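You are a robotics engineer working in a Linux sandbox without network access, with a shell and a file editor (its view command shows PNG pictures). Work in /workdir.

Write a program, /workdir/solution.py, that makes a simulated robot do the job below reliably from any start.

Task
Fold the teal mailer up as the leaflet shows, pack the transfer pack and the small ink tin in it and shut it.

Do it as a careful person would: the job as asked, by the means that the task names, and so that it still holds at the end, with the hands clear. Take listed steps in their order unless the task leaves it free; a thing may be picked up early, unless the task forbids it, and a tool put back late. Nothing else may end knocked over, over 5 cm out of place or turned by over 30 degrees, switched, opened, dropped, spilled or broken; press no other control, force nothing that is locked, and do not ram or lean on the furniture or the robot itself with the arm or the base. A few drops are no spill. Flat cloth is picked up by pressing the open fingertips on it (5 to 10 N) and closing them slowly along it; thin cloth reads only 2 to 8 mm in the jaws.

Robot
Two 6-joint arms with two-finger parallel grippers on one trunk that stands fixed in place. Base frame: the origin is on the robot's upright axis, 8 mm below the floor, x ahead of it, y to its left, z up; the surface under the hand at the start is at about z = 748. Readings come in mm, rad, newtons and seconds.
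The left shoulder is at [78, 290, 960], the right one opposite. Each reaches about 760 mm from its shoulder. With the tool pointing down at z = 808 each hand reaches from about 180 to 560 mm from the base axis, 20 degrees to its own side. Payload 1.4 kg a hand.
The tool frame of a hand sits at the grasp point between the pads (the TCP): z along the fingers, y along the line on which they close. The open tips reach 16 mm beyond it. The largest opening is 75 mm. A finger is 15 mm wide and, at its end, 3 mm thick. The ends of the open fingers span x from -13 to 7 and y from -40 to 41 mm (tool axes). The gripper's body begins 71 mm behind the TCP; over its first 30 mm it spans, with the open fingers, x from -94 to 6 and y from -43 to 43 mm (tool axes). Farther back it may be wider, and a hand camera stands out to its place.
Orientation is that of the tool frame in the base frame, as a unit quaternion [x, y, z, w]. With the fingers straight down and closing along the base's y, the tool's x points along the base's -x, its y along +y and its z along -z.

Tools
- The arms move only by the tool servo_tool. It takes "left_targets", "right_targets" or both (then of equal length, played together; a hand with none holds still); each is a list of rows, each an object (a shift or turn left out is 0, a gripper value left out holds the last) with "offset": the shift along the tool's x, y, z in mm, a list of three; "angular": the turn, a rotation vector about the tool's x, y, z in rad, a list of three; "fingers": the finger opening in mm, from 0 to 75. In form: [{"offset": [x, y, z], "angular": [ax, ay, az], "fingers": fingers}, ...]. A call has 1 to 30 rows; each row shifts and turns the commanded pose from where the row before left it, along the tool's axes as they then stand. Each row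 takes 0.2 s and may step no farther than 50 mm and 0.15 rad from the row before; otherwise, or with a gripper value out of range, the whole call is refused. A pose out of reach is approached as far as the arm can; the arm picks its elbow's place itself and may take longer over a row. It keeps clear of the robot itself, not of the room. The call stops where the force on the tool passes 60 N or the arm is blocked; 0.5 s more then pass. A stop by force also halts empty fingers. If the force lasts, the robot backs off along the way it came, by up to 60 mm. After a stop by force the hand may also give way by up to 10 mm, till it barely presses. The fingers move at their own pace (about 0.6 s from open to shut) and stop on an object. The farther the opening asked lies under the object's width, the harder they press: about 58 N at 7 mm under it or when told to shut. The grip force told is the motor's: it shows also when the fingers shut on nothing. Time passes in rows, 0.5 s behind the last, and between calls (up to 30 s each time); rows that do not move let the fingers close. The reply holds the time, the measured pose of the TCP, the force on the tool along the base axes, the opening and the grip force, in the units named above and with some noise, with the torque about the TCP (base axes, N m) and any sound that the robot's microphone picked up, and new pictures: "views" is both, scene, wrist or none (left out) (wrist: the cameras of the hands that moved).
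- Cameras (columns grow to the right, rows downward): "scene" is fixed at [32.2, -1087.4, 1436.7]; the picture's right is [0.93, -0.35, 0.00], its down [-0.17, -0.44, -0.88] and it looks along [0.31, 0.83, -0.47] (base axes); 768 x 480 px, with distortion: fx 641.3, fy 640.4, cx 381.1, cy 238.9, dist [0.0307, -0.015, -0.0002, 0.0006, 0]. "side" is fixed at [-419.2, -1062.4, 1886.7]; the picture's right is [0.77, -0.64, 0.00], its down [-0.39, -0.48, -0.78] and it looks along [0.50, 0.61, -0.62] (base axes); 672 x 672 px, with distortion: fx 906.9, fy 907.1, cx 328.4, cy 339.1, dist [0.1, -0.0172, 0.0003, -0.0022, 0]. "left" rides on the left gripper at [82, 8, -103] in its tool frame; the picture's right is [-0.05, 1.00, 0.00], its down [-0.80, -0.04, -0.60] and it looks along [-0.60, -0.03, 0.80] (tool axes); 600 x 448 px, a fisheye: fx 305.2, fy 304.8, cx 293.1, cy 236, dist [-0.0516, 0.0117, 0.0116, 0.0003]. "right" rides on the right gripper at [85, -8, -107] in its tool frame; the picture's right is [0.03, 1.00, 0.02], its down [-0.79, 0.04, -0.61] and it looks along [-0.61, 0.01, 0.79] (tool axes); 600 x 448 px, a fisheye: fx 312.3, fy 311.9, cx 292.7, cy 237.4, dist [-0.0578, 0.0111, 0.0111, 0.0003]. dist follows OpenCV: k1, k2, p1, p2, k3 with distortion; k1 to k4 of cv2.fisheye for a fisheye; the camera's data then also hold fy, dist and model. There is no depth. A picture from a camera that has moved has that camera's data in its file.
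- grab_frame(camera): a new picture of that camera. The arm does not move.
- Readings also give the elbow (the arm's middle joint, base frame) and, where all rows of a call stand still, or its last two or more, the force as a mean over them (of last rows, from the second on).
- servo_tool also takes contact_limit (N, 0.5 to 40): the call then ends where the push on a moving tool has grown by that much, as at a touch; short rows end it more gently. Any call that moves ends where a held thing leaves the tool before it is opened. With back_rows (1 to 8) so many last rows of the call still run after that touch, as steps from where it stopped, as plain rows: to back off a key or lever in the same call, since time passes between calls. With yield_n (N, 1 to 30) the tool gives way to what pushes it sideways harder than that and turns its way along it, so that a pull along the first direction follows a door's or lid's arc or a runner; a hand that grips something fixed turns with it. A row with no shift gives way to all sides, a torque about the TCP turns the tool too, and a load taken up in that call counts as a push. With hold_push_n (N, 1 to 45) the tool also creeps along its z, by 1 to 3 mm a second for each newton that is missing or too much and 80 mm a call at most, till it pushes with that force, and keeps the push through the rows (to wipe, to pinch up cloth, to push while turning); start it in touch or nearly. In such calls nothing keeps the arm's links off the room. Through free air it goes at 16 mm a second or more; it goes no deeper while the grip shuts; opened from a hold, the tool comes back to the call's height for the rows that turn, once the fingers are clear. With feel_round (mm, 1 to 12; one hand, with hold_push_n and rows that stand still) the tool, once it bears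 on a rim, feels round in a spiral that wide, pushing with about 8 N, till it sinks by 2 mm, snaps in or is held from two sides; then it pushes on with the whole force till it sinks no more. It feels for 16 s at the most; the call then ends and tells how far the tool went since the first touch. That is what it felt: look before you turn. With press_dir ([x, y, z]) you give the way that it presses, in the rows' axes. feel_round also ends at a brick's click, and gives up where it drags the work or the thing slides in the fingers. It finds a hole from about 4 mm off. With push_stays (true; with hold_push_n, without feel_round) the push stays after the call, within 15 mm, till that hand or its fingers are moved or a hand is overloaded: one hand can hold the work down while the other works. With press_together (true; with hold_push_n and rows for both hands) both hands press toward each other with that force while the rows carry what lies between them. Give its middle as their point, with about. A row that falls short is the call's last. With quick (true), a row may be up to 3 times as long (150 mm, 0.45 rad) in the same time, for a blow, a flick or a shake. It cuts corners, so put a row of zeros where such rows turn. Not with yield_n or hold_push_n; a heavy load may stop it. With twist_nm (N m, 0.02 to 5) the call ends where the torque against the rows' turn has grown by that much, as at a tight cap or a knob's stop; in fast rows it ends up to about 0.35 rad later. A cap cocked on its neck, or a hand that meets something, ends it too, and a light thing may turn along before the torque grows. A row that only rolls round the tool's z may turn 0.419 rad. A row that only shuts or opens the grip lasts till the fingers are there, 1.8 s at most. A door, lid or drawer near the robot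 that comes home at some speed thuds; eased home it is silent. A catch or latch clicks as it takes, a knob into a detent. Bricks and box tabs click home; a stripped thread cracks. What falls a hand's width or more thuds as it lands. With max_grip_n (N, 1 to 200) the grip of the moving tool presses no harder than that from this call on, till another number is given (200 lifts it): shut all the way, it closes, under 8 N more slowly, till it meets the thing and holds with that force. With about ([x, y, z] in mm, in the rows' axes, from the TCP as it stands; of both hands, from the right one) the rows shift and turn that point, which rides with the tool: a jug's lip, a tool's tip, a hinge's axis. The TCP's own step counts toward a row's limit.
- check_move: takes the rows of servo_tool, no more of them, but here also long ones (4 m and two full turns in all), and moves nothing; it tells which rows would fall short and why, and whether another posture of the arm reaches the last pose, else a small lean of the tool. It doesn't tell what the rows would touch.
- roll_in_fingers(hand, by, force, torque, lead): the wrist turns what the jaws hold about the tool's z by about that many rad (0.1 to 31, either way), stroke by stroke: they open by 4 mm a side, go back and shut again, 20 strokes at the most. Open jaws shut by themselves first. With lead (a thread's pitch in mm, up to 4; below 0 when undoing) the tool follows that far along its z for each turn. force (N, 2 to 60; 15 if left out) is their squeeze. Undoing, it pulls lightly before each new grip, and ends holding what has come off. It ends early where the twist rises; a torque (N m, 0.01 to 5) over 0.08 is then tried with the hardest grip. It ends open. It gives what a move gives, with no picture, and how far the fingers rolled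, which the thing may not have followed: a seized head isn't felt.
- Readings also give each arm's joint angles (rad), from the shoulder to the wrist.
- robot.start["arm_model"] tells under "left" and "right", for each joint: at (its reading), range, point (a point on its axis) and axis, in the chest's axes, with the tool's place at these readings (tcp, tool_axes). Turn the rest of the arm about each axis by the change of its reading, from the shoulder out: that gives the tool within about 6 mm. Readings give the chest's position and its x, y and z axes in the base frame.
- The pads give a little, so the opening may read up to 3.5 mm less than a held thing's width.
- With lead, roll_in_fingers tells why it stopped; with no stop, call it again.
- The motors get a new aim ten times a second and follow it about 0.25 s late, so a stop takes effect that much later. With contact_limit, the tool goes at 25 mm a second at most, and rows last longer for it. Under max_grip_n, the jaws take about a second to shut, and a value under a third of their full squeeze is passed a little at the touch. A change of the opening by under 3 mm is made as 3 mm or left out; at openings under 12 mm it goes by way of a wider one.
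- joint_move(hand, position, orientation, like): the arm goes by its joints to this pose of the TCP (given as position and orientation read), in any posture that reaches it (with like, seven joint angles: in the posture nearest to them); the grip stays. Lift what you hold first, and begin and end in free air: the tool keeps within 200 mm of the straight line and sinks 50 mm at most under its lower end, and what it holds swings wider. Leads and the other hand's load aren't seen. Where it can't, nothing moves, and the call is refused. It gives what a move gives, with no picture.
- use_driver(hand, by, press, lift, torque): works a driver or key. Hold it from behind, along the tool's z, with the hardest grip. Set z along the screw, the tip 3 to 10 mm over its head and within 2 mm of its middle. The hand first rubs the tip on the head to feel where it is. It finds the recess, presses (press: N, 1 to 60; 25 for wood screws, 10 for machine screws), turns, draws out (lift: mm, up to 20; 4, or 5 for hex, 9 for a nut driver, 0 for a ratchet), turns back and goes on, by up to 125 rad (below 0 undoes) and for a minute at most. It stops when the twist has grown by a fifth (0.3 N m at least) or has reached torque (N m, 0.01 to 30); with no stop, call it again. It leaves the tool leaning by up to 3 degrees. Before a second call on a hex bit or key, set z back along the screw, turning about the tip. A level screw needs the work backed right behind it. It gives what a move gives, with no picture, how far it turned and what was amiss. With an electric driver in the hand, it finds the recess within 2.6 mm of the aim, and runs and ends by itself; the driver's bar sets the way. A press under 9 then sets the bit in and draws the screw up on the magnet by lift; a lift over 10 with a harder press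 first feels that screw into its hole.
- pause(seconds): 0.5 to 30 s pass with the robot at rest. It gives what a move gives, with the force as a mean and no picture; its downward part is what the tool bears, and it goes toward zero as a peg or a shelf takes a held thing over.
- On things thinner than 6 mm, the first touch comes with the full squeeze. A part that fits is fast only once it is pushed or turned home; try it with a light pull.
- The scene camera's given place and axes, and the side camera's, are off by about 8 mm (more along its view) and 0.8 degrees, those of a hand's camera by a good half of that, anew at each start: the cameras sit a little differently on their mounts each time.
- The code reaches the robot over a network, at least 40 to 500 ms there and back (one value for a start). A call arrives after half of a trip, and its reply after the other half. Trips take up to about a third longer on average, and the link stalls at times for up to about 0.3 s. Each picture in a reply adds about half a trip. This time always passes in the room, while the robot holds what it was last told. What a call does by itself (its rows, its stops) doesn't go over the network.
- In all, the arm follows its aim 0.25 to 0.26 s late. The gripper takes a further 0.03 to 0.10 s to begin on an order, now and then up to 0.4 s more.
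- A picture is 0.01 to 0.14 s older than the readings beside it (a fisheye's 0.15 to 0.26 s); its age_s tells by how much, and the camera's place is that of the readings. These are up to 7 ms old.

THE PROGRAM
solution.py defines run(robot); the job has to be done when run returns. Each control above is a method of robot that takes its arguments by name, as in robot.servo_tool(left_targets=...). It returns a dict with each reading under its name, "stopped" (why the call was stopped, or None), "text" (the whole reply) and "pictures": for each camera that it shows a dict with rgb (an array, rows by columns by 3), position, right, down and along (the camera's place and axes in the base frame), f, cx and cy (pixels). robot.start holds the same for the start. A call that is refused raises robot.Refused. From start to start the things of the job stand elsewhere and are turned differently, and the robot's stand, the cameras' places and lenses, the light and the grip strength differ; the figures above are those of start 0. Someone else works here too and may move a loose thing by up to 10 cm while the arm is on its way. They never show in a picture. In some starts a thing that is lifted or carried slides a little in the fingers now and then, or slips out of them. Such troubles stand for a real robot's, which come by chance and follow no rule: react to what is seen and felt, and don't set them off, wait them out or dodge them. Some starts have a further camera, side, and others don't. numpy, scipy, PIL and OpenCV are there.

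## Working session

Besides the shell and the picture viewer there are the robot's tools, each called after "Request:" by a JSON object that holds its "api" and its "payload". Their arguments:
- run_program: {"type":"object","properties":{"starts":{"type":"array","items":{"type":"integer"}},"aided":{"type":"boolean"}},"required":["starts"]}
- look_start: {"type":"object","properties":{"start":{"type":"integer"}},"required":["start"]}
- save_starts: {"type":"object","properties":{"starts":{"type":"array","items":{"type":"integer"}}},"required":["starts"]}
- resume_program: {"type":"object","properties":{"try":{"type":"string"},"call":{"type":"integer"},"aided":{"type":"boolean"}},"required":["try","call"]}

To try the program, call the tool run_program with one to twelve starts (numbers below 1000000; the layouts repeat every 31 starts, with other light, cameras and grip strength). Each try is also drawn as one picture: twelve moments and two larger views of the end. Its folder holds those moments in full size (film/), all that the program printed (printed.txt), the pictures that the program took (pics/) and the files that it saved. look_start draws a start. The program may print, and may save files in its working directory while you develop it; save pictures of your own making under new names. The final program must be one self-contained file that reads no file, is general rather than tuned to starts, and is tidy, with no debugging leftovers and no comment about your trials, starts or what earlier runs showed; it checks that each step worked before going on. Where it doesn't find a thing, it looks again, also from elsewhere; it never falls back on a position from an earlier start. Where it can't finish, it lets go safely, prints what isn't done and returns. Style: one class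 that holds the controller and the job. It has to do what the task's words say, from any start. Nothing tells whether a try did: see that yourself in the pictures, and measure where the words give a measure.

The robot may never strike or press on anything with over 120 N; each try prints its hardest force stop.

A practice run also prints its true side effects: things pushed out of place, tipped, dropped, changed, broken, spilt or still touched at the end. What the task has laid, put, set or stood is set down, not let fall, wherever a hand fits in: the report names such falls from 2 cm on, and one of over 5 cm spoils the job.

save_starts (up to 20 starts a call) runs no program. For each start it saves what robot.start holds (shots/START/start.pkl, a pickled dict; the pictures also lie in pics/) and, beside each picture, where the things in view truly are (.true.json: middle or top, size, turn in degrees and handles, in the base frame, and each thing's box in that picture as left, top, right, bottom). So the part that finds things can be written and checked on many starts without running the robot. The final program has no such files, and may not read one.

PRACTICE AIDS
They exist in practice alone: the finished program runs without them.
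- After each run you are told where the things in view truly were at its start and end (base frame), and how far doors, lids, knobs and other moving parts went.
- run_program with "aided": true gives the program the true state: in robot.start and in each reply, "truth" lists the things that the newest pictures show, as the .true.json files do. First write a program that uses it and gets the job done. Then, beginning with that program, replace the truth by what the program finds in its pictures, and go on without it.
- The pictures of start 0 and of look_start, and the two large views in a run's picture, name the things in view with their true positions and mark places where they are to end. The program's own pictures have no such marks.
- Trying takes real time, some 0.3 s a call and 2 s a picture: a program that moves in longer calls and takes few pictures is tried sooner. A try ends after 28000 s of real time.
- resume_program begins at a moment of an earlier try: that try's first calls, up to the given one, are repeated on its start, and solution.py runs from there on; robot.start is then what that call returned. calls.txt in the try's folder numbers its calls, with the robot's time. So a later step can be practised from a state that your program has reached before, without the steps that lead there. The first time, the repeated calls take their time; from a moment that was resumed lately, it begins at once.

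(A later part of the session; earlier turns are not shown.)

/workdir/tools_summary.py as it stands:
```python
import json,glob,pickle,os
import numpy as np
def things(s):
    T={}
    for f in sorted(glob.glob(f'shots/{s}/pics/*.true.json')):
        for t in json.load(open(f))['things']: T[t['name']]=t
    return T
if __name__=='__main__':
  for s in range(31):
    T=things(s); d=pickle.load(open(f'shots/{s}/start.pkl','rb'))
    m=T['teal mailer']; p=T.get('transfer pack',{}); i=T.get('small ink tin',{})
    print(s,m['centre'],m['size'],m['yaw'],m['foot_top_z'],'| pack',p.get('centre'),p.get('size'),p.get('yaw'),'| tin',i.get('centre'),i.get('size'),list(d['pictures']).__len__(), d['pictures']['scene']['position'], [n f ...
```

View /workdir/v/leaf.png

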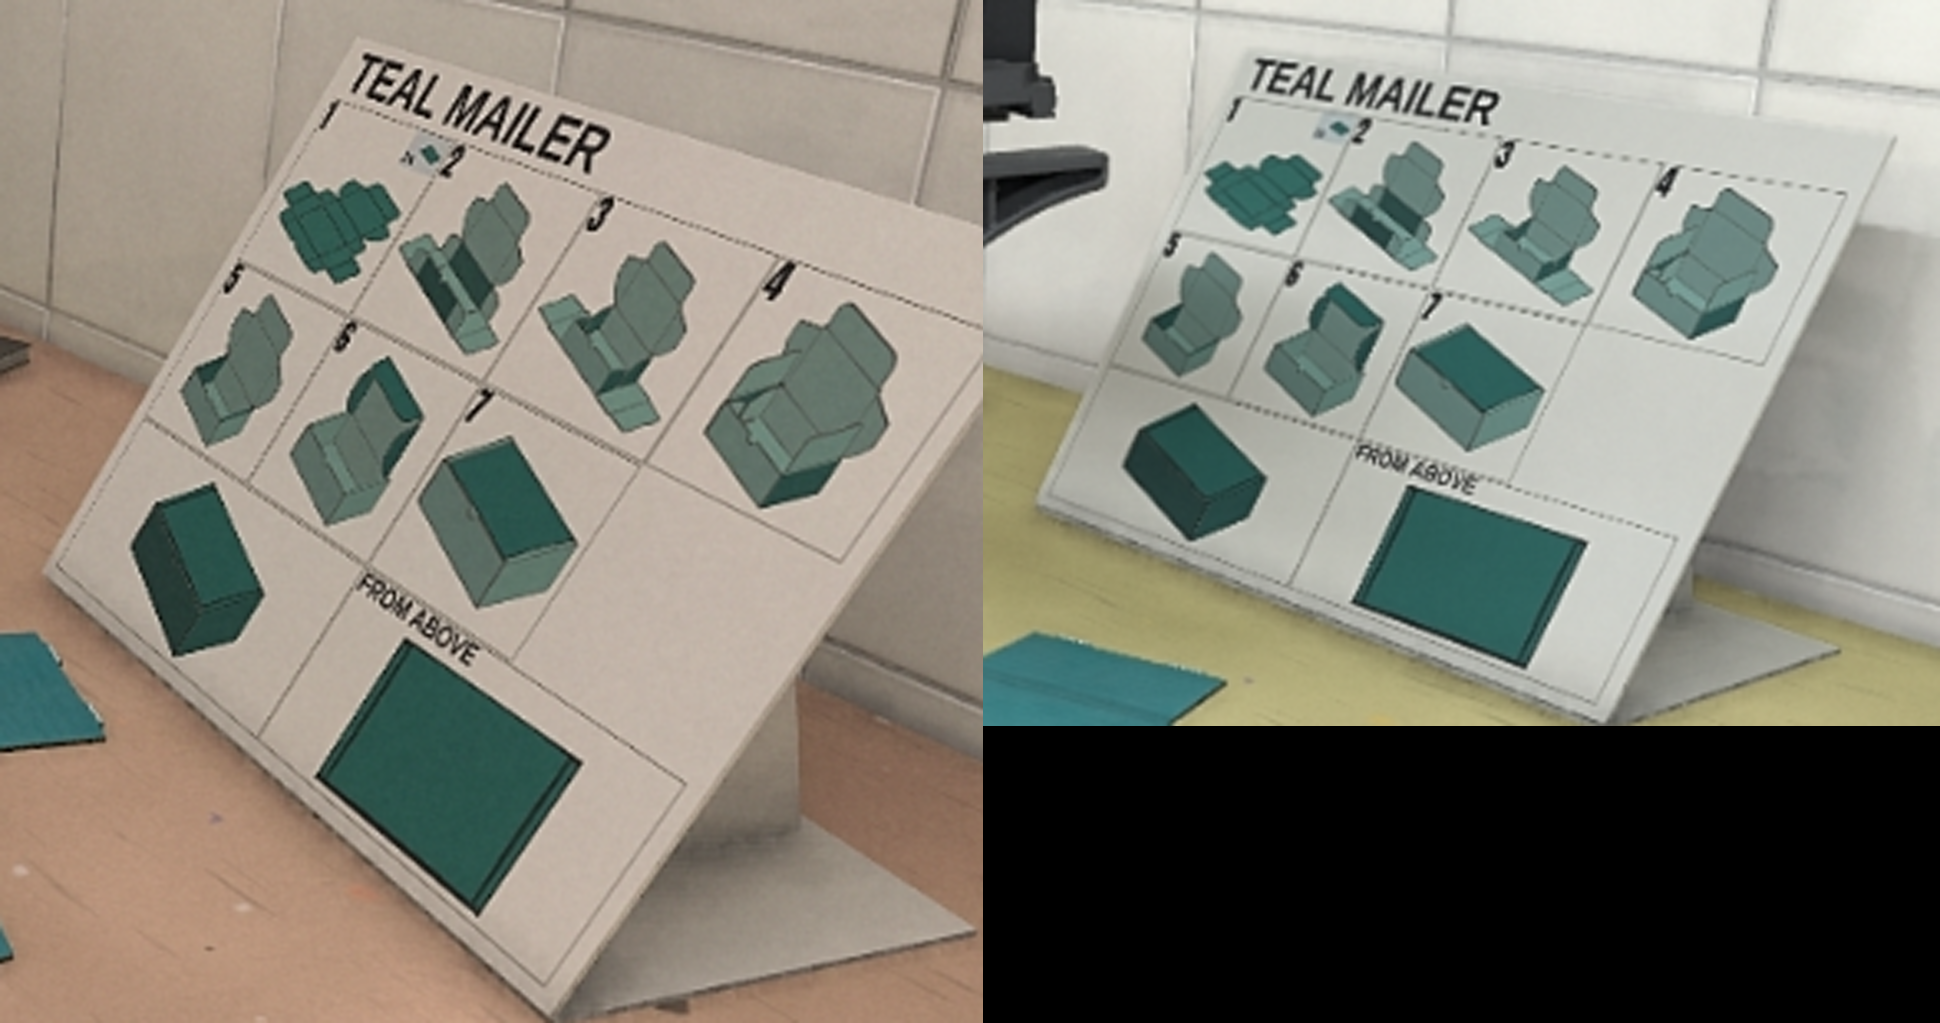

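```bash
cd /workdir; cat > g.py <<'E'
from tools_summary import things
import numpy as np, collections
A=collections.defaultdict(lambda: collections.defaultdict(list))
for s in range(31):
    T=things(s); m=T['teal mailer']; c=np.array(m['centre'])
    v=np.array(T['teal mailer tuck flap']['centre'])-np.array(T['teal mailer front wall']['centre']) if 'teal mailer tuck flap' in T and 'teal mailer front wall' in T else None
    if v is None: continue
    a=np.arctan2(v[1],v[0])-np.pi/2
    R=np.array([[np.cos(a),-np.sin(a),0],[np.sin(a),np.cos(a),0],[0,0,1]])
    for n,t in T.items():
        if not n.startswith('teal'): continue
        for k in('centre','pivot','top'):
            if k in t: A[n][k].append(R.T@(np.array(t[k])-c))
        if 'handles' in t: A[n]['handle'].append(R.T@(np.array(t['handles'][0])-c))
        if 'axis' in t: A[n]['axis'].append(R.T@np.array(t['axis']))
        if 'now' in t: A[n]['now'].append([t['now']])
for n in sorted(A):
    print(n, *[f"{k}={np.round(np.mean(v,0),1)}±{np.round(np.std(v,0).max(),1)}" for k,v in A[n].items()])
E
python3 g.py
```

```text
teal mailer centre=[0. 0. 0.]±0.0
teal mailer back wall centre=[-0.1 93.2  0. ]±0.5 pivot=[-0.1 61.4  0. ]±0.4 axis=[ 1. -0.  0.]±0.0 now=[0.]±0.0
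teal mailer front wall centre=[ -0.  -92.7   0. ]±0.4 pivot=[  0.  -61.4   0. ]±0.4 axis=[-1.  0.  0.]±0.0 now=[0.]±0.0
teal mailer inside top=[-0.   4.   1.8]±0.5
teal mailer left back ear centre=[-127.2   91.5    0. ]±0.3 pivot=[-99.6  93.6   0. ]±0.4 handle=[-149.3   87.4    0. ]±0.5 axis=[0. 1. 0.]±0.0 now=[0.]±0.0
teal mailer left front ear centre=[-127.4  -91.7    0. ]±0.4 pivot=[-99.9 -93.7   0. ]±0.5 handle=[-149.4  -87.7    0. ]±0.4 axis=[0. 1. 0.]±0.0 now=[0.]±0.0
teal mailer left inner wall centre=[-2.036e+02 -2.000e-01  0.000e+00]±0.3 pivot=[-172.8   -0.4    0. ]±0.2 handle=[-2.272e+02 -1.000e-01  0.000e+00]±0.5 axis=[0. 1. 0.]±0.0 now=[0.]±0.0
teal mailer left lid wing centre=[-115.3  185.6    0. ]±0.4 pivot=[-92.  182.9   0. ]±0.6 handle=[-138.1  198.4    0. ]±0.5 axis=[0. 1. 0.]±0.0 now=[0.]±0.0
teal mailer left outer wall centre=[-1.35e+02 -1.00e-01  0.00e+00]±0.4 pivot=[-103.1   -0.     0. ]±0.4 axis=[0. 1. 0.]±0.0 now=[0.]±0.0
teal mailer left wall top centre=[-169.8   -0.3    0. ]±0.5 pivot=[-166.1   -0.2    0. ]±0.5 axis=[0. 1. 0.]±0.0 now=[0.]±0.0
teal mailer lid centre=[  0.  184.6   0. ]±0.5 pivot=[1.000e-01 1.245e+02 0.000e+00]±0.5 axis=[ 1. -0.  0.]±0.0 now=[0.]±0.0
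teal mailer right back ear centre=[127.3  91.8   0. ]±0.5 pivot=[99.8 93.8  0. ]±0.5 handle=[149.4  87.9   0. ]±0.6 axis=[-0. -1.  0.]±0.0 now=[0.]±0.0
teal mailer right front ear centre=[127.5 -91.6   0. ]±0.5 pivot=[ 99.9 -93.6   0. ]±0.4 handle=[149.3 -87.6   0. ]±0.6 axis=[-0. -1.  0.]±0.0 now=[0.]±0.0
teal mailer right inner wall centre=[2.04e+02 1.00e-01 0.00e+00]±0.5 pivot=[1.729e+02 1.000e-01 0.000e+00]±0.6 handle=[227.3   0.    0. ]±0.5 axis=[-0. -1.  0.]±0.0 now=[0.]±0.0
teal mailer right lid wing centre=[115.2 185.4   0. ]±0.4 pivot=[ 91.9 183.    0. ]±0.5 handle=[137.9 198.4   0. ]±0.5 axis=[-0. -1.  0.]±0.0 now=[0.]±0.0
teal mailer right outer wall centre=[134.7   0.3   0. ]±0.5 pivot=[103.4   0.2   0. ]±0.4 axis=[-0. -1.  0.]±0.0 now=[0.]±0.0
teal mailer right wall top centre=[1.698e+02 1.000e-01 0.000e+00]±0.6 pivot=[ 1.663e+02 -1.000e-01  0.000e+00]±0.6 axis=[-0. -1.  0.]±0.0 now=[0.]±0.0
teal mailer tuck flap centre=[ -0.  272.2   0. ]±0.4 pivot=[ -0.  244.2   0. ]±0.6 handle=[  0.  292.4   0. ]±0.5 axis=[ 1. -0.  0.]±0.0 now=[0.]±0.0
```

```bash
cd /workdir; python3 -c "
import cv2,numpy as np
a=cv2.imread('shots/2/pics/000_scene.png')
a=cv2.resize(a,None,fx=2.4,fy=2.4,interpolation=cv2.INTER_CUBIC)
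cv2.imwrite('v/a.png',a)
a=cv2.imread('shots/16/pics/000_scene.png')
a=cv2.resize(a,None,fx=2.4,fy=2.4,interpolation=cv2.INTER_CUBIC)
cv2.imwrite('v/b.png',a)
"
```

```text
(no output)
```

View /workdir/v/a.png

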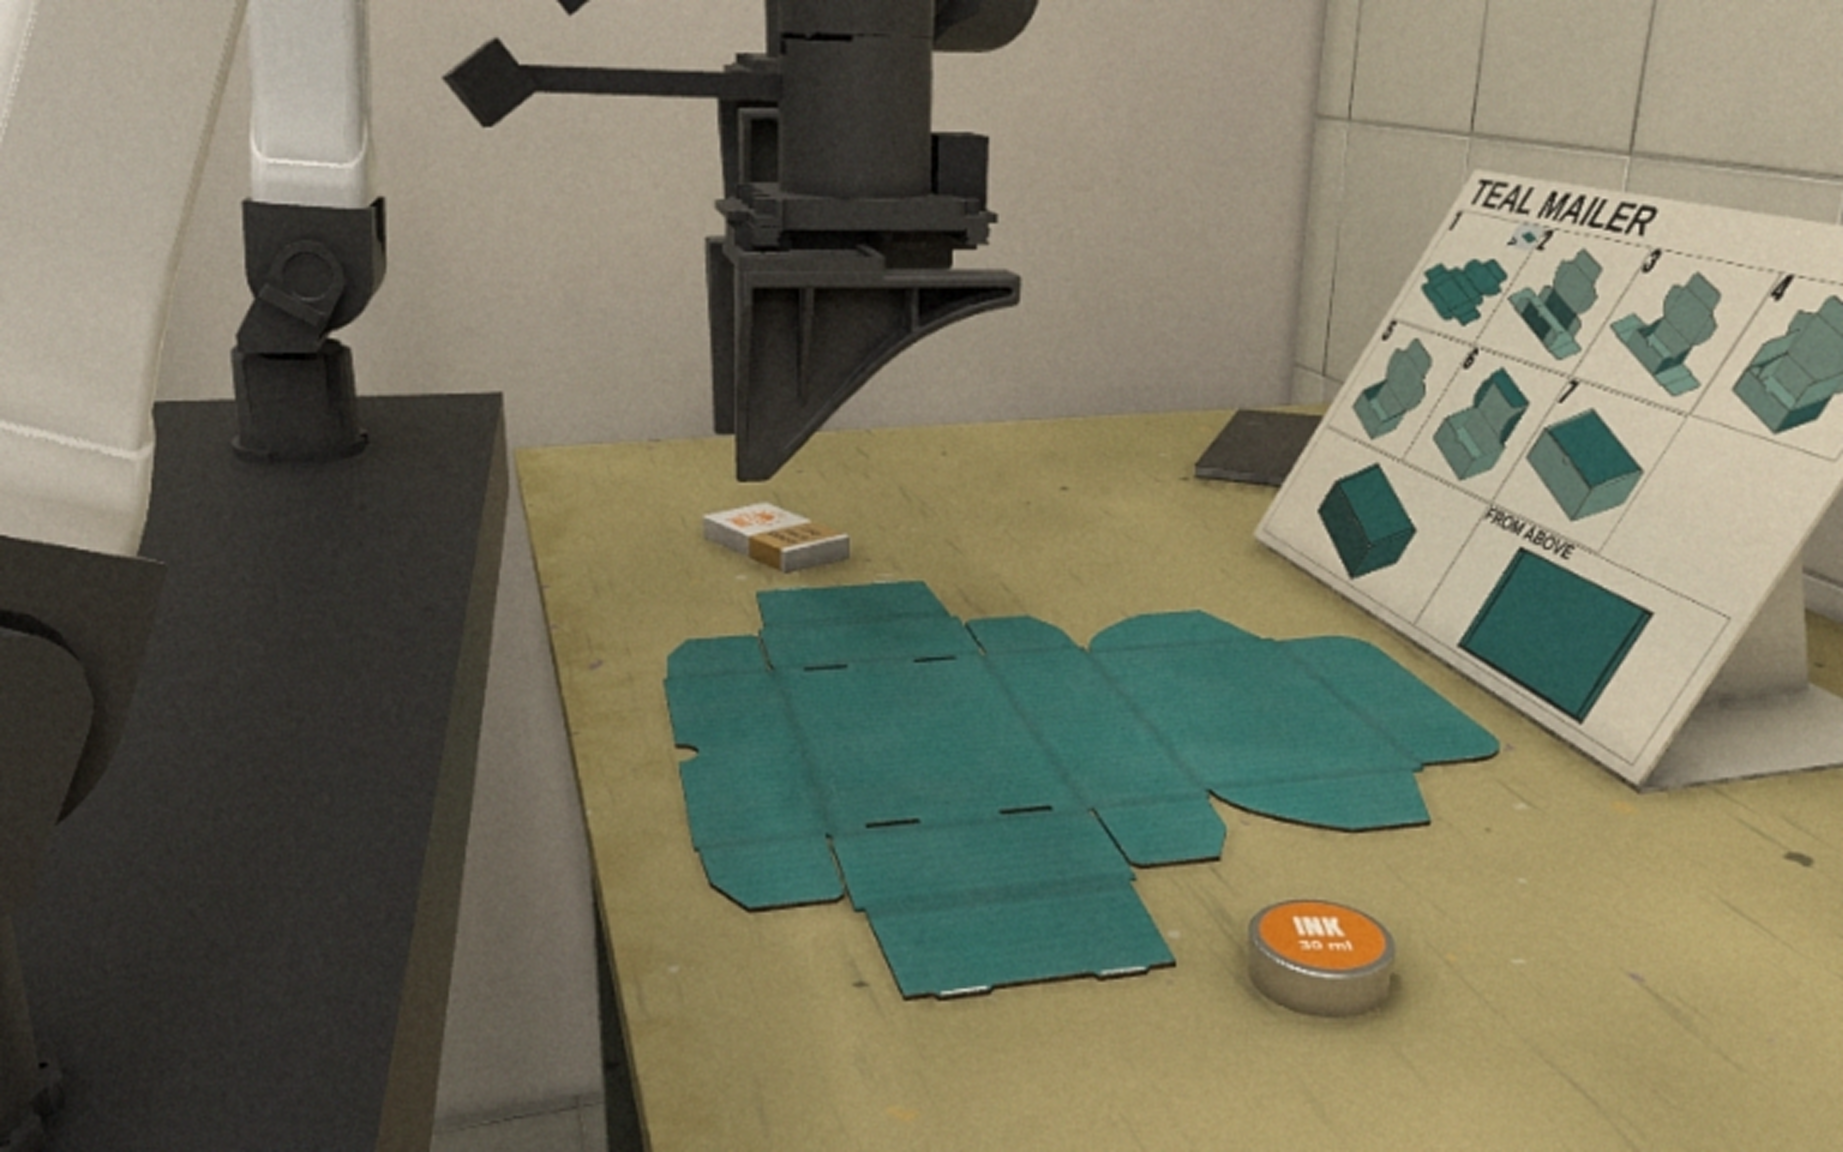

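View /workdir/v/b.png

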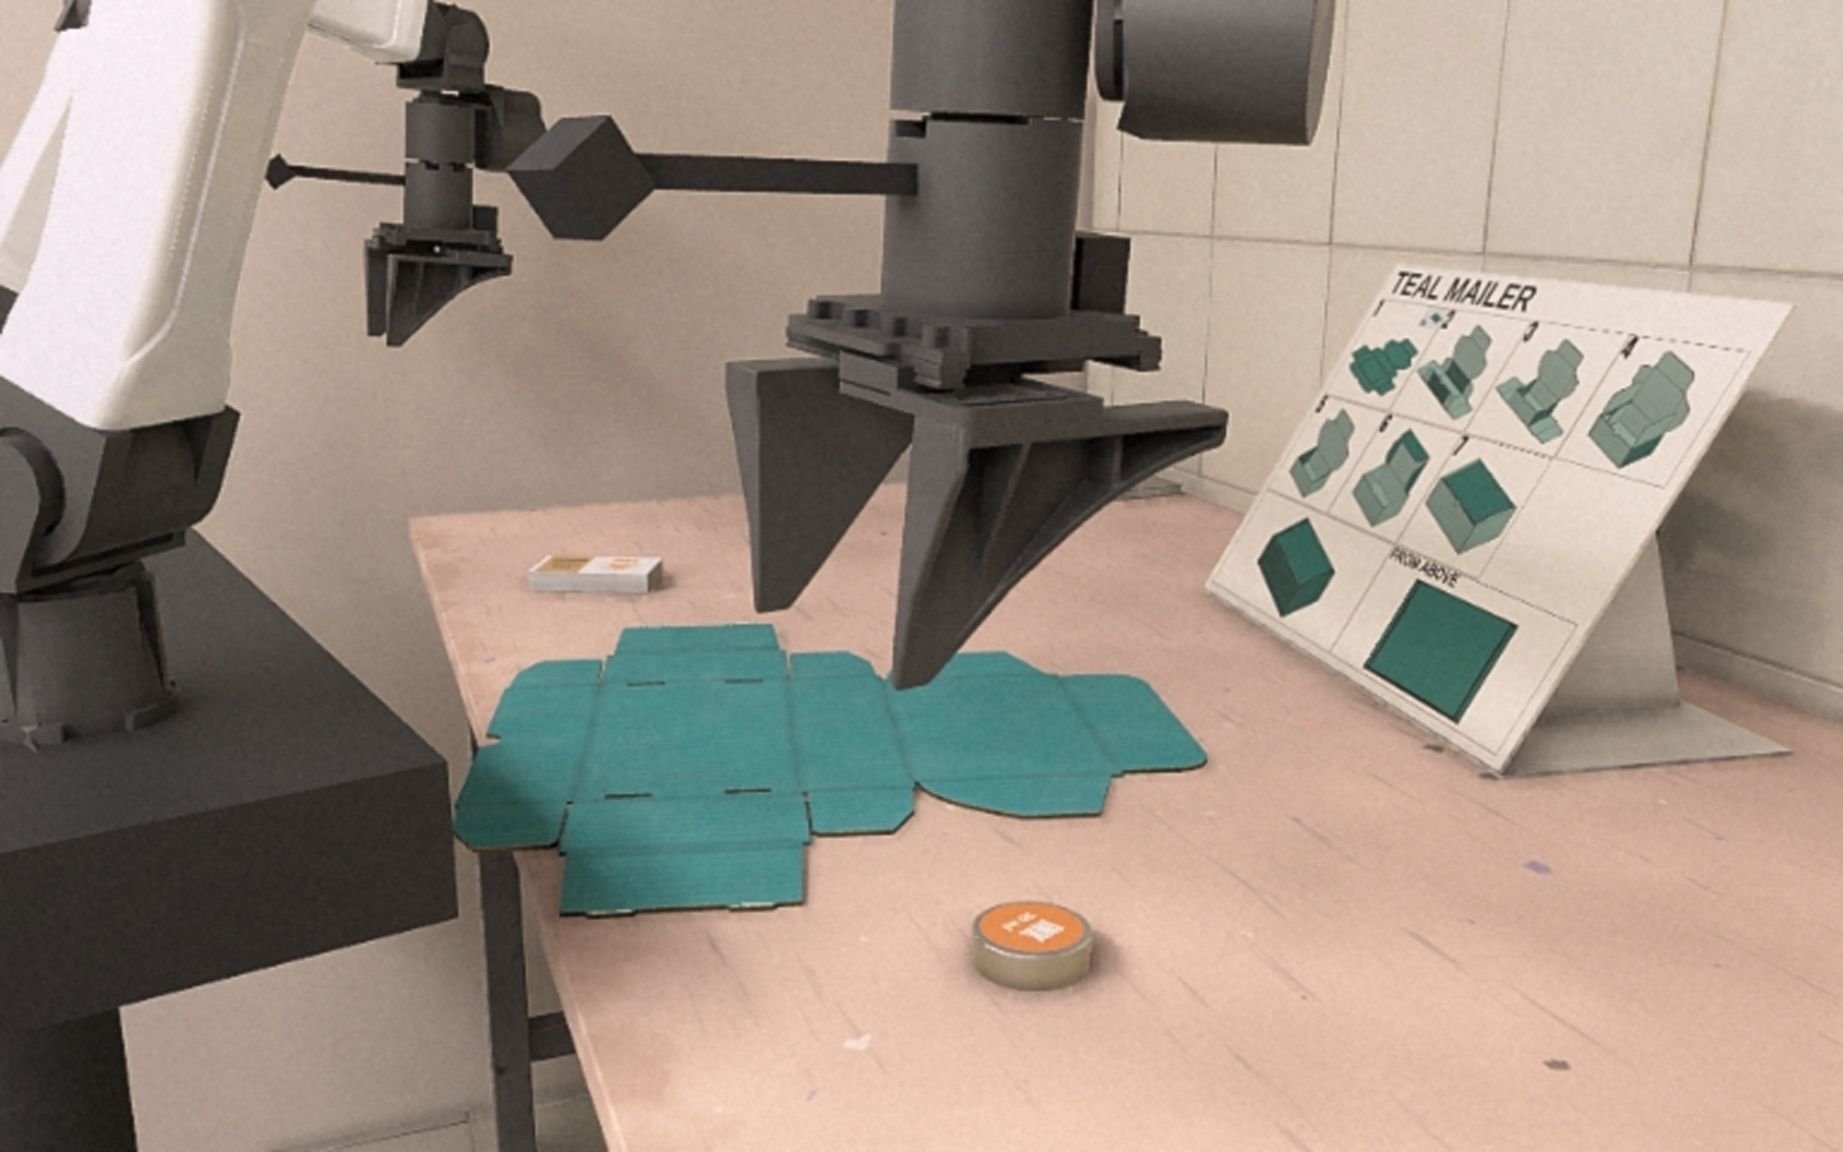

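```bash
cd /workdir; pip list 2>/dev/null | head -40; which gcc g++ cc; df -h . | tail -1
cat > solution.py <<'E'
import numpy as np, time, pickle, os
from scipy.spatial.transform import Rotation as Rot
def run(robot):
    print(os.getcwd(), os.listdir('.'))
    r=robot.start
    def show(tag,r):
        print(tag, r['clock'], r['right_position'], r['right_orientation'], r['right_contact_force'], r['right_gripper_width'], r['stopped'], r['right_joint angles'])
    show('start',r)
    for i in range(3):
        t=time.time(); r=robot.servo_tool(right_targets=[{"offset":[0,0,0]}]); show('zero',r); print(time.time()-t)
    print(r['text']); print(r.keys())
    for i in range(3):
        r=robot.servo_tool(right_targets=[{"offset":[-30,0,0]}]); show('x',r)
    for i in range(3):
        r=robot.servo_tool(right_targets=[{"offset":[0,0,30]}]); show('z',r)
    for i in range(6):
        r=robot.servo_tool(right_targets=[{"offset":[0,1,0]}]); show('y1',r)
    for i in range(8):
        r=robot.servo_tool(right_targets=[{"offset":[0,-1,0]}]); show('y-1',r)
    for i in range(8):
        r=robot.servo_tool(right_targets=[{"offset":[0,0,-1]}]); show('z-1',r)
    r=robot.servo_tool(right_targets=[{"offset":[0,0,30],"fingers":0}]*4,views='both'); show('z',r)
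    print(r['text'])
    for i in range(3):
        t=time.time();r=robot.servo_tool(right_targets=[{"offset":[0,0,5]}]*20,contact_limit=5); show('touch',r); print(time.time()-t)
        print(r['text'])
    r=robot.servo_tool(right_targets=[{"offset":[0,0,0]}]*2,views='both'); show('z',r)
    r=robot.servo_tool(right_targets=[{"offset":[0,0,-20]}]*2); show('up',r)
    print(robot.check_move(right_targets=[{"offset":[-100,0,0]}]*5))
    r=robot.grab_frame(camera='side'); print(r.keys(), r['text'], r.get('truth'))
E
```

```text
/dev/vda        252G  1.6G   80G   2% /which: no gcc in (/usr/local/sbin:/usr/local/bin:/usr/sbin:/usr/bin:/sbin:/bin)
which: no g++ in (/usr/local/sbin:/usr/local/bin:/usr/sbin:/usr/bin:/sbin:/bin)
which: no cc in (/usr/local/sbin:/usr/local/bin:/usr/sbin:/usr/bin:/sbin:/bin)
```

Request:
{"api": "run_program", "payload": {"starts": [8], "aided": true}}

```text
start 8: the program ran to its end; ended at 33 s after 39 calls; force stops 0; side effects: none; picture: runs/003_start8/film.png
truly, at the start (base frame, mm): teal mailer middle [378.0, -43.0, 740.0], turned -82.0 degrees; transfer pack middle [332.0, 269.0, 748.0], turned -17.0 degrees; teal mailer inside top [382.0, -43.0, 742.0], turned -82.0 degrees; small ink tin middle [333.0, -390.0, 749.0], turned 147.0 degrees; teal mailer left wall top middle [356.0, 125.0, 740.0], turned to 0.0 degrees (shut 90.0, open 0.0); teal mailer left outer wall middle [361.0, 90.0, 740.0], turned to 0.0 degrees (shut 90.0, open 0.0); teal mailer left inner wall middle [352.0, 159.0, 740.0], turned to 0.0 degrees (shut 90.0, open 0.0); teal mailer left front ear middle [271.0, 71.0, 740.0], turned to -0.0 degrees (shut 90.0, open 0.0); teal mailer right front ear middle [304.0, -182.0, 740.0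], turned to -0.0 degrees (shut 90.0, open 0.0); teal mailer left back ear middle [453.0, 95.0, 740.0], turned to 0.0 degrees (shut 90.0, open 0.0); teal mailer front wall middle [286.0, -56.0, 740.0], turned to 0.0 degrees (shut 90.0, open 0.0); teal mailer right outer wall middle [396.0, -177.0, 740.0], turned to 0.0 degrees (shut 90.0, open 0.0); teal mailer right wall top middle [401.0, -212.0, 740.0], turned to 0.0 degrees (shut 90.0, open 0.0); teal mailer right inner wall middle [405.0, -246.0, 740.0], turned to 0.0 degrees (shut 90.0, open 0.0); teal mailer back wall middle [471.0, -31.0, 740.0], turned to -0.0 degrees (shut 90.0, open 0.0); teal mailer right back ear middle [486.0, -158.0, 740.0], turned to 0.0 degrees (shut 90.0, open 0.0)
truly, at the end (base frame, mm): teal mailer middle [378.0, -43.0, 741.0], turned -82.0 degrees; transfer pack middle [332.0, 269.0, 748.0], turned -17.0 degrees; teal mailer inside top [382.0, -43.0, 742.0], turned -82.0 degrees; small ink tin middle [333.0, -390.0, 749.0], turned 147.0 degrees; teal mailer right outer wall middle [396.0, -177.0, 741.0], turned to -0.0 degrees (shut 90.0, open 0.0); teal mailer right wall top middle [401.0, -212.0, 740.0], turned to 0.0 degrees (shut 90.0, open 0.0); teal mailer right front ear middle [304.0, -182.0, 741.0], turned to 0.0 degrees (shut 90.0, open 0.0); teal mailer right inner wall middle [405.0, -246.0, 741.0], turned to 0.0 degrees (shut 90.0, open 0.0); teal mailer right back ear middle [486.0, -158.0, 741.0], turned to 0.0 degrees (shut 90.0, open 0.0); teal mailer front wall middle [286.0, -56.0, 741.0], turned to 0.0 degrees (shut 90.0, open 0.0); teal mailer back wall middle [471.0, -31.0, 741.0], turned to -0.0 degrees (shut 90.0, open 0.0); teal mailer right lid wing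 middle [577.0, -134.0, 741.0], turned to 0.0 degrees (shut 90.0, open 0.0); teal mailer left wall top middle [356.0, 125.0, 741.0], turned to -0.0 degrees (shut 90.0, open 0.0); teal mailer left outer wall middle [361.0, 90.0, 741.0], turned to 0.0 degrees (shut 90.0, open 0.0); teal mailer left inner wall middle [352.0, 159.0, 741.0], turned to -0.0 degrees (shut 90.0, open 0.0); teal mailer left front ear middle [271.0, 71.0, 741.0], turned to 0.0 degrees (shut 90.0, open 0.0)
truly, parts that move: teal mailer left wall top turns from 90 (shut) to 0 (open) degrees: 0 at the start, 0 to 0 on the way, -0 at the end; teal mailer left outer wall turns from 90 (shut) to 0 (open) degrees: 0 at the start, 0 to 0 on the way, 0 at the end; teal mailer left inner wall turns from 90 (shut) to 0 (open) degrees: 0 at the start, 0 to 0 on the way, -0 at the end; teal mailer left front ear turns from 90 (shut) to 0 (open) degrees: -0 at the start, -0 to -0 on the way, 0 at the end; teal mailer right front ear turns from 90 (shut) to 0 (open) degrees: -0 at the start, -0 to -0 on the way, 0 at the end; teal mailer left back ear turns from 90 (shut) to 0 (open) degrees: 0 at the start, 0 to 0 on the way, 0 at the end; teal mailer front wall turns from 90 (shut) to 0 (open) degrees: 0 at the start, 0 to 0 on the way, 0 at the end; teal mailer right outer wall turns from 90 (shut) to 0 (open) degrees: 0 at the start, 0 to 0 on the way, -0 at the end
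, {'name': 'teal mailer right outer wall', 'centre': [396.0, -177.0, 741.0], 'moves': 'turns', 'axis': [-0.99, -0.13, 0.0], 'pivot': [392.0, -146.0, 741.0], 'now': -0.0, 'shut_open': [90.0, 0.0]}, {'name': 'teal mailer right wall top', 'centre': [401.0, -212.0, 740.0], 'moves': 'turns', 'axis': [-0.99, -0.13, 0.0], 'pivot': [400.0, -208.0, 740.0], 'now': 0.0, 'shut_open': [90.0, 0.0]}, {'name': 'teal mailer right front ear', 'centre': [304.0, -182.0, 741.0], 'handles': [[311.0, -203.0, 741.0]], 'moves': 'turns', 'axis': [-0.99, -0.13, 0.0], 'pivot': [299.0, -155.0, 741.0], 'now': 0.0, 'shut_open': [90.0, 0.0]}, {'name': 'teal mailer right inner wall', 'centre': [405.0, -246.0, 741.0], 'handles': [[408.0, -269.0, 741.0]], 'moves': 'turns', 'axis': [-0.99, -0.13, 0.0], 'pivot': [401.0, -215.0, 740.0], 'now': 0.0, 'shut_open': [90.0, 0.0]}, {'name': 'teal mailer right back ear', 'centre': [486.0, -158.0, 741.0], 'handles': [[485.0, -180.0, 741.0]], 'moves': 'turns', 'axis': [-0.99, -0.13, 0.0], 'pivot': [484.0, -130.0, 741.0], 'now': 0.0, 'shut_open': [90.0, 0.0]}, {'name': 'teal mailer front wall', 'centre': [286.0, -56.0, 741.0], 'moves': 'turns', 'axis': [-0.13, 0.99, 0.0], 'pivot': [317.0, -52.0, 741.0], 'now': 0.0, 'shut_open': [90.0, 0.0]}, {'name': 'teal mailer back wall', 'centre': [471.0, -31.0, 741.0], 'moves': 'turns', 'axis': [0.13, -0.99, 0.0], 'pivot': [439.0, -35.0, 741.0], 'now': -0.0, 'shut_open': [90.0, 0.0]}, {'name': 'teal mailer right lid wing', 'centre': [577.0, -134.0, 741.0], 'handles': [[593.0, -154.0, 741.0]], 'moves': 'turns', 'axis': [-0.99, -0.13, 0.0], 'pivot': [572.0, -111.0, 741.0], 'now': 0.0, 'shut_open': [90.0, 0.0]}, {'name': 'teal mailer left wall top', 'centre': [356.0, 125.0, 741.0], 'moves': 'turns', 'axis': [0.99, 0.13, 0.0], 'pivot':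 [357.0, 121.0, 741.0], 'now': -0.0, 'shut_open': [90.0, 0.0]}, {'name': 'teal mailer left outer wall', 'centre': [361.0, 90.0, 741.0], 'moves': 'turns', 'axis': [0.99, 0.13, 0.0], 'pivot': [365.0, 59.0, 741.0], 'now': 0.0, 'shut_open': [90.0, 0.0]}, {'name': 'teal mailer left inner wall', 'centre': [352.0, 159.0, 741.0], 'handles': [[349.0, 182.0, 741.0]], 'moves': 'turns', 'axis': [0.99, 0.13, 0.0], 'pivot': [356.0, 128.0, 741.0], 'now': -0.0, 'shut_open': [90.0, 0.0]}, {'name': 'teal mailer left front ear', 'centre': [271.0, 71.0, 741.0], 'handles': [[272.0, 93.0, 741.0]], 'moves': 'turns', 'axis': [0.99, 0.13, 0.0], 'pivot': [272.0, 43.0, 740.0], 'now': 0.0, 'shut_open': [90.0, 0.0]}]
```

```bash
cd /workdir; ls runs/003_start8 runs/003_start8/*/; cut -c1-420 runs/003_start8/printed.txt; head -5 runs/003_start8/calls.txt; python3 -c "import matplotlib" ; python3 -c "import numba"
```

```text
runs/003_start8:
calls.txt
film
film.png
pics
printed.txt
solution.py

runs/003_start8/film/:
00_0s.png
01_6s.png
02_6s.png
03_11s.png
04_17s.png
05_17s.png
06_22s.png
07_22s.png
08_26s.png
09_32s.png
10_32s.png
11_33s.png

runs/003_start8/pics/:
000_left.json
000_left.png
000_right.json
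000_right.png
000_scene.json
000_scene.png
000_side.json
000_side.png
036_right.json
036_right.png
036_scene.json
036_scene.png
040_right.json
040_right.png
040_scene.json
040_scene.png
043_side.json
043_side.png
/workdir/runs/003_start8 ['.link', 'solution.py', 'printed.txt', 'pics']
start 0.0 [292.0, -160.4, 976.1] [0.001, 1.0, 0.003, -0.001] [0.0, -0.6, 0.6] 75.0 None [0.466, 0.141, 0.0, 1.689, 1.311, 1.566, 0.468]
zero 0.8 [292.1, -160.5, 976.1] [0.002, 1.0, 0.003, -0.001] [0.3, 0.8, 0.6] 75.0 None [0.464, 0.141, 0.0, 1.689, 1.311, 1.566, 0.468]
0.5393517017364502
zero 1.6 [292.1, -160.5, 976.1] [0.002, 1.0, 0.003, -0.001] [0.3, -1.0, -0.7] 75.0 None [0.464, 0.141, 0.0, 1.689, 1.311, 1.566, 0.468]
0.40620851516723633
zero 2.4 [292.1, -160.5, 976.1] [0.002, 1.0, 0.003, -0.001] [0.9, 0.7, 0.7] 75.0 None [0.464, 0.141, 0.0, 1.689, 1.311, 1.566, 0.468]
0.4568662643432617
clock: 2.4
left_position: [315.2, 106.3, 952.7]
left_orientation: [0.002, 1.0, -0.004, 0.0]
left_contact_force: [0.4, 0.4, -0.6]
left_mean force: [0.05, 0.0, 0.27]
left_ft_torque: [0.0, -0.04, -0.01]
left_gripper_width: 75.0
left_grasp_force: 0.1
left_joint angles: [0.571, 0.323, 0.0, 1.559, 1.257, 1.562, 0.567]
left_elbow: [147.1, 244.0, 1209.9]
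right_position: [292.1, -160.5, 976.1]
right_orientation: [0.002, 1.0, 0.003, -0.001]
right_contact_force: [0.9, 0.7, 0.7]
right_mean force: [-0.29, -0.03, 0.32]
right_ft_torque: [0.0, 0.03, -0.03]
right_gripper_width: 75.0
right_grasp_force: 0.0
right_joint angles: [0.464, 0.141, 0.0, 1.689, 1.311, 1.566, 0.468]
right_elbow: [111.0, -274.0, 1220.9]
right joints allow a turn about the tool's z of: [1.571, -2.618]
chest position: [-0.0, 0.0, 960.1]
chest axes: [[1.0, 0.0, 0.0], [0.0, 1.0, 0.0], [0.0, 0.0, 1.0]]
dict_keys(['stopped', 'text', 'clock', 'left_position', 'left_orientation', 'left_contact_force', 'left_mean force', 'left_ft_torque', 'left_gripper_width', 'left_grasp_force', 'left_joint angles', 'left_elbow', 'right_position', 'right_orientation', 'right_contact_force', 'right_mean force', 'right_ft_torque', 'right_gripper_width', 'right_grasp_force', 'right_joint angles', 'right_elbow', "right joints allow a turn
x 3.2 [320.0, -160.7, 974.9] [0.003, 1.0, 0.003, 0.0] [-2.8, -1.4, -1.8] 75.0 None [0.426, 0.236, 0.0, 1.583, 1.321, 1.566, 0.431]
x 4.0 [349.0, -161.4, 975.3] [0.003, 1.0, 0.003, 0.001] [-2.8, -1.6, -2.5] 75.0 None [0.393, 0.339, 0.0, 1.445, 1.354, 1.567, 0.396]
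x 4.8 [380.7, -160.4, 976.9] [0.002, 1.0, 0.003, 0.003] [-4.9, -1.0, -1.8] 75.0 None [0.363, 0.463, 0.0, 1.265, 1.408, 1.567, 0.367]
z 5.6 [382.6, -159.3, 950.5] [0.002, 1.0, 0.004, 0.004] [0.7, 0.0, -0.2] 75.0 None [0.365, 0.463, 0.0, 1.368, 1.3, 1.567, 0.368]
z 6.4 [382.4, -159.0, 920.0] [0.002, 1.0, 0.004, 0.003] [-1.1, -1.1, -0.1] 75.0 None [0.365, 0.473, 0.0, 1.473, 1.185, 1.567, 0.368]
z 7.2 [384.2, -158.8, 889.9] [0.003, 1.0, 0.003, 0.004] [2.3, 0.2, 1.6] 75.0 None [0.365, 0.503, 0.0, 1.553, 1.077, 1.567, 0.368]
y1 8.0 [384.1, -158.9, 889.8] [0.003, 1.0, 0.004, 0.003] [0.1, 0.7, 1.5] 75.0 None [0.365, 0.503, 0.0, 1.553, 1.077, 1.567, 0.368]
y1 8.8 [382.7, -158.3, 889.3] [0.002, 1.0, 0.003, 0.003] [0.3, -0.2, 0.9] 75.0 None [0.367, 0.501, 0.0, 1.557, 1.077, 1.567, 0.37]
y1 9.6 [382.6, -158.2, 889.3] [0.001, 1.0, 0.003, 0.003] [0.6, -0.1, -0.5] 75.0 None [0.367, 0.503, 0.0, 1.557, 1.077, 1.567, 0.37]
y1 10.4 [382.4, -157.8, 889.2] [0.001, 1.0, 0.003, 0.003] [-0.7, -0.7, -0.5] 75.0 None [0.368, 0.503, 0.0, 1.555, 1.077, 1.567, 0.37]
y1 11.2 [382.3, -157.2, 888.8] [0.001, 1.0, 0.003, 0.001] [-1.6, -1.8, -0.2] 75.0 None [0.37, 0.504, 0.0, 1.555, 1.077, 1.567, 0.372]
y1 11.9 [382.0, -156.6, 888.7] [0.001, 1.0, 0.003, 0.001] [-2.3, -1.2, -0.7] 75.0 None [0.372, 0.504, 0.0, 1.555, 1.077, 1.567, 0.372]
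y-1 12.7 [382.1, -156.8, 888.5] [0.001, 1.0, 0.003, 0.001] [-2.1, -0.7, 0.2] 75.0 None [0.37, 0.504, 0.0, 1.555, 1.077, 1.567, 0.372]
y-1 13.5 [382.1, -156.8, 888.5] [0.001, 1.0, 0.003, 0.001] [-1.5, -0.4, 0.7] 75.0 None [0.37, 0.504, 0.0, 1.555, 1.077, 1.567, 0.372]
y-1 14.3 [382.2, -157.4, 888.6] [0.001, 1.0, 0.003, 0.001] [0.1, -0.5, 1.1] 75.0 None [0.37, 0.504, 0.0, 1.557, 1.077, 1.567, 0.372]
y-1 15.1 [382.4, -157.9, 888.6] [0.002, 1.0, 0.003, 0.001] [-0.7, -0.2, 0.3] 75.0 None [0.368, 0.504, 0.0, 1.555, 1.077, 1.567, 0.372]
y-1 15.9 [383.0, -158.3, 888.2] [0.002, 1.0, 0.003, 0.002] [1.1, 0.2, 1.9] 75.0 None [0.367, 0.504, 0.0, 1.557, 1.077, 1.567, 0.37]
y-1 16.7 [382.9, -158.7, 888.0] [0.002, 1.0, 0.003, 0.001] [0.6, 0.1, 1.2] 75.0 None [0.365, 0.504, 0.0, 1.557, 1.075, 1.567, 0.37]
y-1 17.5 [383.0, -159.1, 888.1] [0.002, 1.0, 0.003, 0.001] [1.1, -0.1, 1.0] 75.0 None [0.365, 0.504, 0.0, 1.557, 1.075, 1.567, 0.368]
y-1 18.3 [382.5, -161.1, 887.4] [0.002, 1.0, 0.002, 0.0] [1.4, 0.3, 0.3] 75.0 None [0.361, 0.504, 0.0, 1.56, 1.075, 1.567, 0.365]
z-1 19.1 [382.5, -161.3, 887.5] [0.002, 1.0, 0.002, 0.0] [1.4, 0.6, 1.3] 75.0 None [0.36, 0.504, 0.0, 1.56, 1.075, 1.567, 0.363]
z-1 19.9 [382.4, -161.2, 887.5] [0.002, 1.0, 0.002, -0.001] [0.2, -0.6, 0.5] 75.0 None [0.361, 0.504, 0.0, 1.56, 1.075, 1.567, 0.365]
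z-1 20.7 [382.3, -161.2, 887.6] [0.002, 1.0, 0.002, -0.001] [-0.6, 0.4, -0.1] 75.0 None [0.361, 0.504, 0.0, 1.56, 1.077, 1.567, 0.365]
z-1 21.5 [381.7, -161.6, 887.5] [0.002, 1.0, 0.001, -0.003] [-1.2, -0.1, -1.1] 75.0 None [0.36, 0.504, 0.0, 1.56, 1.08, 1.567, 0.363]
z-1 22.3 [380.8, -162.1, 887.9] [0.002, 1.0, 0.0, -0.004] [-2.0, -0.1, -1.1] 75.0 None [0.36, 0.504, 0.0, 1.56, 1.084, 1.567, 0.363]
z-1 23.1 [380.7, -161.7, 888.9] [0.002, 1.0, 0.0, -0.004] [-2.7, 0.6, -0.8] 75.0 None [0.361, 0.504, 0.0, 1.555, 1.089, 1.567, 0.363]
z-1 23.9 [380.9, -162.0, 889.0] [0.002, 1.0, 0.0, -0.004] [-0.2, 0.1, -0.3] 75.0 None [0.36, 0.504, 0.0, 1.555, 1.089, 1.567, 0.363]
z-1 24.7 [380.6, -162.3, 889.8] [0.002, 1.0, 0.0, -0.005] [-0.9, -0.2, -0.6] 75.0 None [0.36, 0.504, 0.0, 1.552, 1.094, 1.567, 0.363]
z 26.1 [382.2, -160.2, 778.4] [0.001, 1.0, 0.003, 0.005] [-0.4, 1.2, 0.9] 0.0 None [0.363, 0.672, 0.0, 1.763, 0.693, 1.567, 0.365]
clock: 26.1
left_position: [315.2, 106.3, 952.7]
left_orientation: [0.002, 1.0, -0.004, 0.0]
left_contact_force: [0.4, 0.8, 0.1]
left_ft_torque: [-0.02, -0.03, -0.01]
left_gripper_width: 75.0
left_grasp_force: 0.1
left_joint angles: [0.571, 0.323, 0.0, 1.559, 1.257, 1.562, 0.567]
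left_elbow: [147.1, 244.0, 1209.9]
right_position: [382.2, -160.2, 778.4]
right_orientation: [0.001, 1.0, 0.003, 0.005]
right_contact_force: [-0.4, 1.2, 0.9]
right_ft_torque: [-0.02, 0.02, 0.0]
right_gripper_width: 0.0
right_grasp_force: 45.8
right_joint angles: [0.363, 0.672, 0.0, 1.763, 0.693, 1.567, 0.365]
right_elbow: [232.1, -234.8, 1167.2]
right joints allow a turn about the tool's z of: [1.745, -2.443]
chest position: [-0.0, 0.0, 960.1]
chest axes: [[1.0, 0.0, 0.0], [0.0, 1.0, 0.0], [0.0, 0.0, 1.0]]
touch 28.1 [381.2, -160.6, 758.5] [0.002, 1.0, 0.003, 0.001] [-2.3, -0.6, 0.9] 0.0 stopped in row 7 (right hand): the force on the tool changed by as much as was asked; the commanded pose now lies on the row's line, as far along as the tool got [0.361, 0.723, 0.0, 1.772, 0.644, 1.567, 0.365]
2.2017929553985596
clock: 28.1
left_position: [315.2, 106.3, 952.7]
left_orientation: [0.002, 1.0, -0.004, 0.0]
left_contact_force: [0.6, -0.3, -0.5]
left_ft_torque: [-0.01, 0.0, 0.04]
left_gripper_width: 75.0
left_grasp_force: 0.1
left_joint angles: [0.571, 0.323, 0.0, 1.559, 1.257, 1.562, 0.567]
left_elbow: [147.1, 244.0, 1209.9]
right_position: [381.2, -160.6, 758.5]
right_orientation: [0.002, 1.0, 0.003, 0.001]
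right_contact_force: [-2.3, -0.6, 0.9]
right_ft_torque: [0.02, -0.03, -0.02]
right_gripper_width: 0.0
right_grasp_force: 46.0
right_joint angles: [0.361, 0.723, 0.0, 1.772, 0.644, 1.567, 0.365]
right_elbow: [242.1, -231.0, 1157.8]
right joints allow a turn about the tool's z of: [1.745, -2.443]
chest position: [-0.0, 0.0, 960.1]
chest axes: [[1.0, 0.0, 0.0], [0.0, 1.0, 0.0], [0.0, 0.0, 1.0]]
stopped in row 7 (right hand): the force on the tool changed by as much as was asked; the commanded pose now lies on the row's line, as far along as the tool got
touch 29.5 [380.0, -161.1, 759.1] [0.002, 1.0, 0.002, -0.002] [0.2, 0.4, -0.4] 0.0 stopped in row 4 (right hand): the force on the tool changed by as much as was asked; the commanded pose now lies on the row's line, as far along as the tool got [0.363, 0.721, 0.0, 1.772, 0.649, 1.567, 0.365]
1.8702056407928467
clock: 29.5
left_position: [315.2, 106.3, 952.7]
left_orientation: [0.002, 1.0, -0.004, 0.0]
left_contact_force: [0.3, -0.5, 0.2]
left_ft_torque: [-0.01, -0.02, 0.0]
left_gripper_width: 75.0
left_grasp_force: 0.0
left_joint angles: [0.571, 0.323, 0.0, 1.559, 1.257, 1.562, 0.567]
left_elbow: [147.1, 244.0, 1209.9]
right_position: [380.0, -161.1, 759.1]
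right_orientation: [0.002, 1.0, 0.002, -0.002]
right_contact_force: [0.2, 0.4, -0.4]
right_ft_torque: [-0.01, 0.01, 0.0]
right_gripper_width: 0.0
right_grasp_force: 45.9
right_joint angles: [0.363, 0.721, 0.0, 1.772, 0.649, 1.567, 0.365]
right_elbow: [242.1, -231.0, 1157.8]
right joints allow a turn about the tool's z of: [1.745, -2.443]
chest position: [-0.0, 0.0, 960.1]
chest axes: [[1.0, 0.0, 0.0], [0.0, 1.0, 0.0], [0.0, 0.0, 1.0]]
stopped in row 4 (right hand): the force on the tool changed by as much as was asked; the commanded pose now lies on the row's line, as far along as the tool got
touch 30.6 [379.5, -161.5, 759.3] [0.002, 1.0, 0.001, -0.003] [-1.8, 0.5, 0.5] 0.0 stopped in row 3 (right hand): the force on the tool changed by as much as was asked; the commanded pose now lies on the row's line, as far along as the tool got [0.363, 0.723, 0.0, 1.77, 0.654, 1.567, 0.365]
1.029747724533081
clock: 30.6
left_position: [315.2, 106.3, 952.7]
left_orientation: [0.002, 1.0, -0.004, 0.0]
left_contact_force: [0.6, 1.1, -0.1]
left_ft_torque: [0.0, 0.0, 0.0]
left_gripper_width: 75.0
left_grasp_force: 0.0
left_joint angles: [0.571, 0.323, 0.0, 1.559, 1.257, 1.562, 0.567]
left_elbow: [147.1, 244.0, 1209.9]
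right_position: [379.5, -161.5, 759.3]
right_orientation: [0.002, 1.0, 0.001, -0.003]
right_contact_force: [-1.8, 0.5, 0.5]
right_ft_torque: [-0.04, 0.02, 0.0]
right_gripper_width: 0.0
right_grasp_force: 46.0
right_joint angles: [0.363, 0.723, 0.0, 1.77, 0.654, 1.567, 0.365]
right_elbow: [242.1, -231.0, 1157.8]
right joints allow a turn about the tool's z of: [1.745, -2.443]
chest position: [-0.0, 0.0, 960.1]
chest axes: [[1.0, 0.0, 0.0], [0.0, 1.0, 0.0], [0.0, 0.0, 1.0]]
stopped in row 3 (right hand): the force on the tool changed by as much as was asked; the commanded pose now lies on the row's line, as far along as the tool got
z 31.6 [379.6, -161.9, 759.3] [0.002, 1.0, 0.001, -0.003] [-1.1, 0.7, 1.0] 0.0 None [0.361, 0.723, 0.0, 1.77, 0.654, 1.567, 0.365]
up 32.7 [378.4, -162.3, 793.9] [0.002, 1.0, -0.001, -0.007] [0.5, 0.8, -1.1] 0.0 None [0.361, 0.646, 0.0, 1.738, 0.77, 1.567, 0.365]
{'stopped': None, 'text': "right hand would fall short: row 2, 3, 4, 5 (row 2: the arm can't take that pose from this posture; short by 54.0 mm and 0.0 rad; no clear posture reaches the last pose from here)", 'right hand would fall short': "row 2, 3, 4, 5 (row 2: the arm can't take that pose from this posture; short by 54.0 mm and 0.0 rad; no clear posture reaches the last pose from here)", 'truth': [{'name': 'teal m
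dict_keys(['stopped', 'text', 'taken', 'truth', 'pictures']) taken [{'name': 'teal mailer', 'centre': [378.0, -43.0, 741.0], 'size': [206.0, 123.0, 3.0], 'yaw': -82.0, 'tilt': 0, 'foot_top_z': [739.0, 742.0]}, {'name': 'transfer pack', 'centre': [332.0, 269.0, 748.0], 'size': [102.0, 55.0, 18.0], 'yaw': -17.0, 'tilt': 0, 'foot_top_z': [739.0, 757.0]}, {'name': 'teal mailer inside', 'top': [382.0, -43.0, 742.0], 'size
1 0.8 s servo_tool
2 1.6 s servo_tool
3 2.4 s servo_tool
4 3.2 s servo_tool
5 4.0 s servo_toolTraceback (most recent call last):
  File "<string>", line 1, in <module>
    import matplotlib
ModuleNotFoundError: No module named 'matplotlib'
Traceback (most recent call last):
  File "<string>", line 1, in <module>
    import numba
ModuleNotFoundError: No module named 'numba'
```

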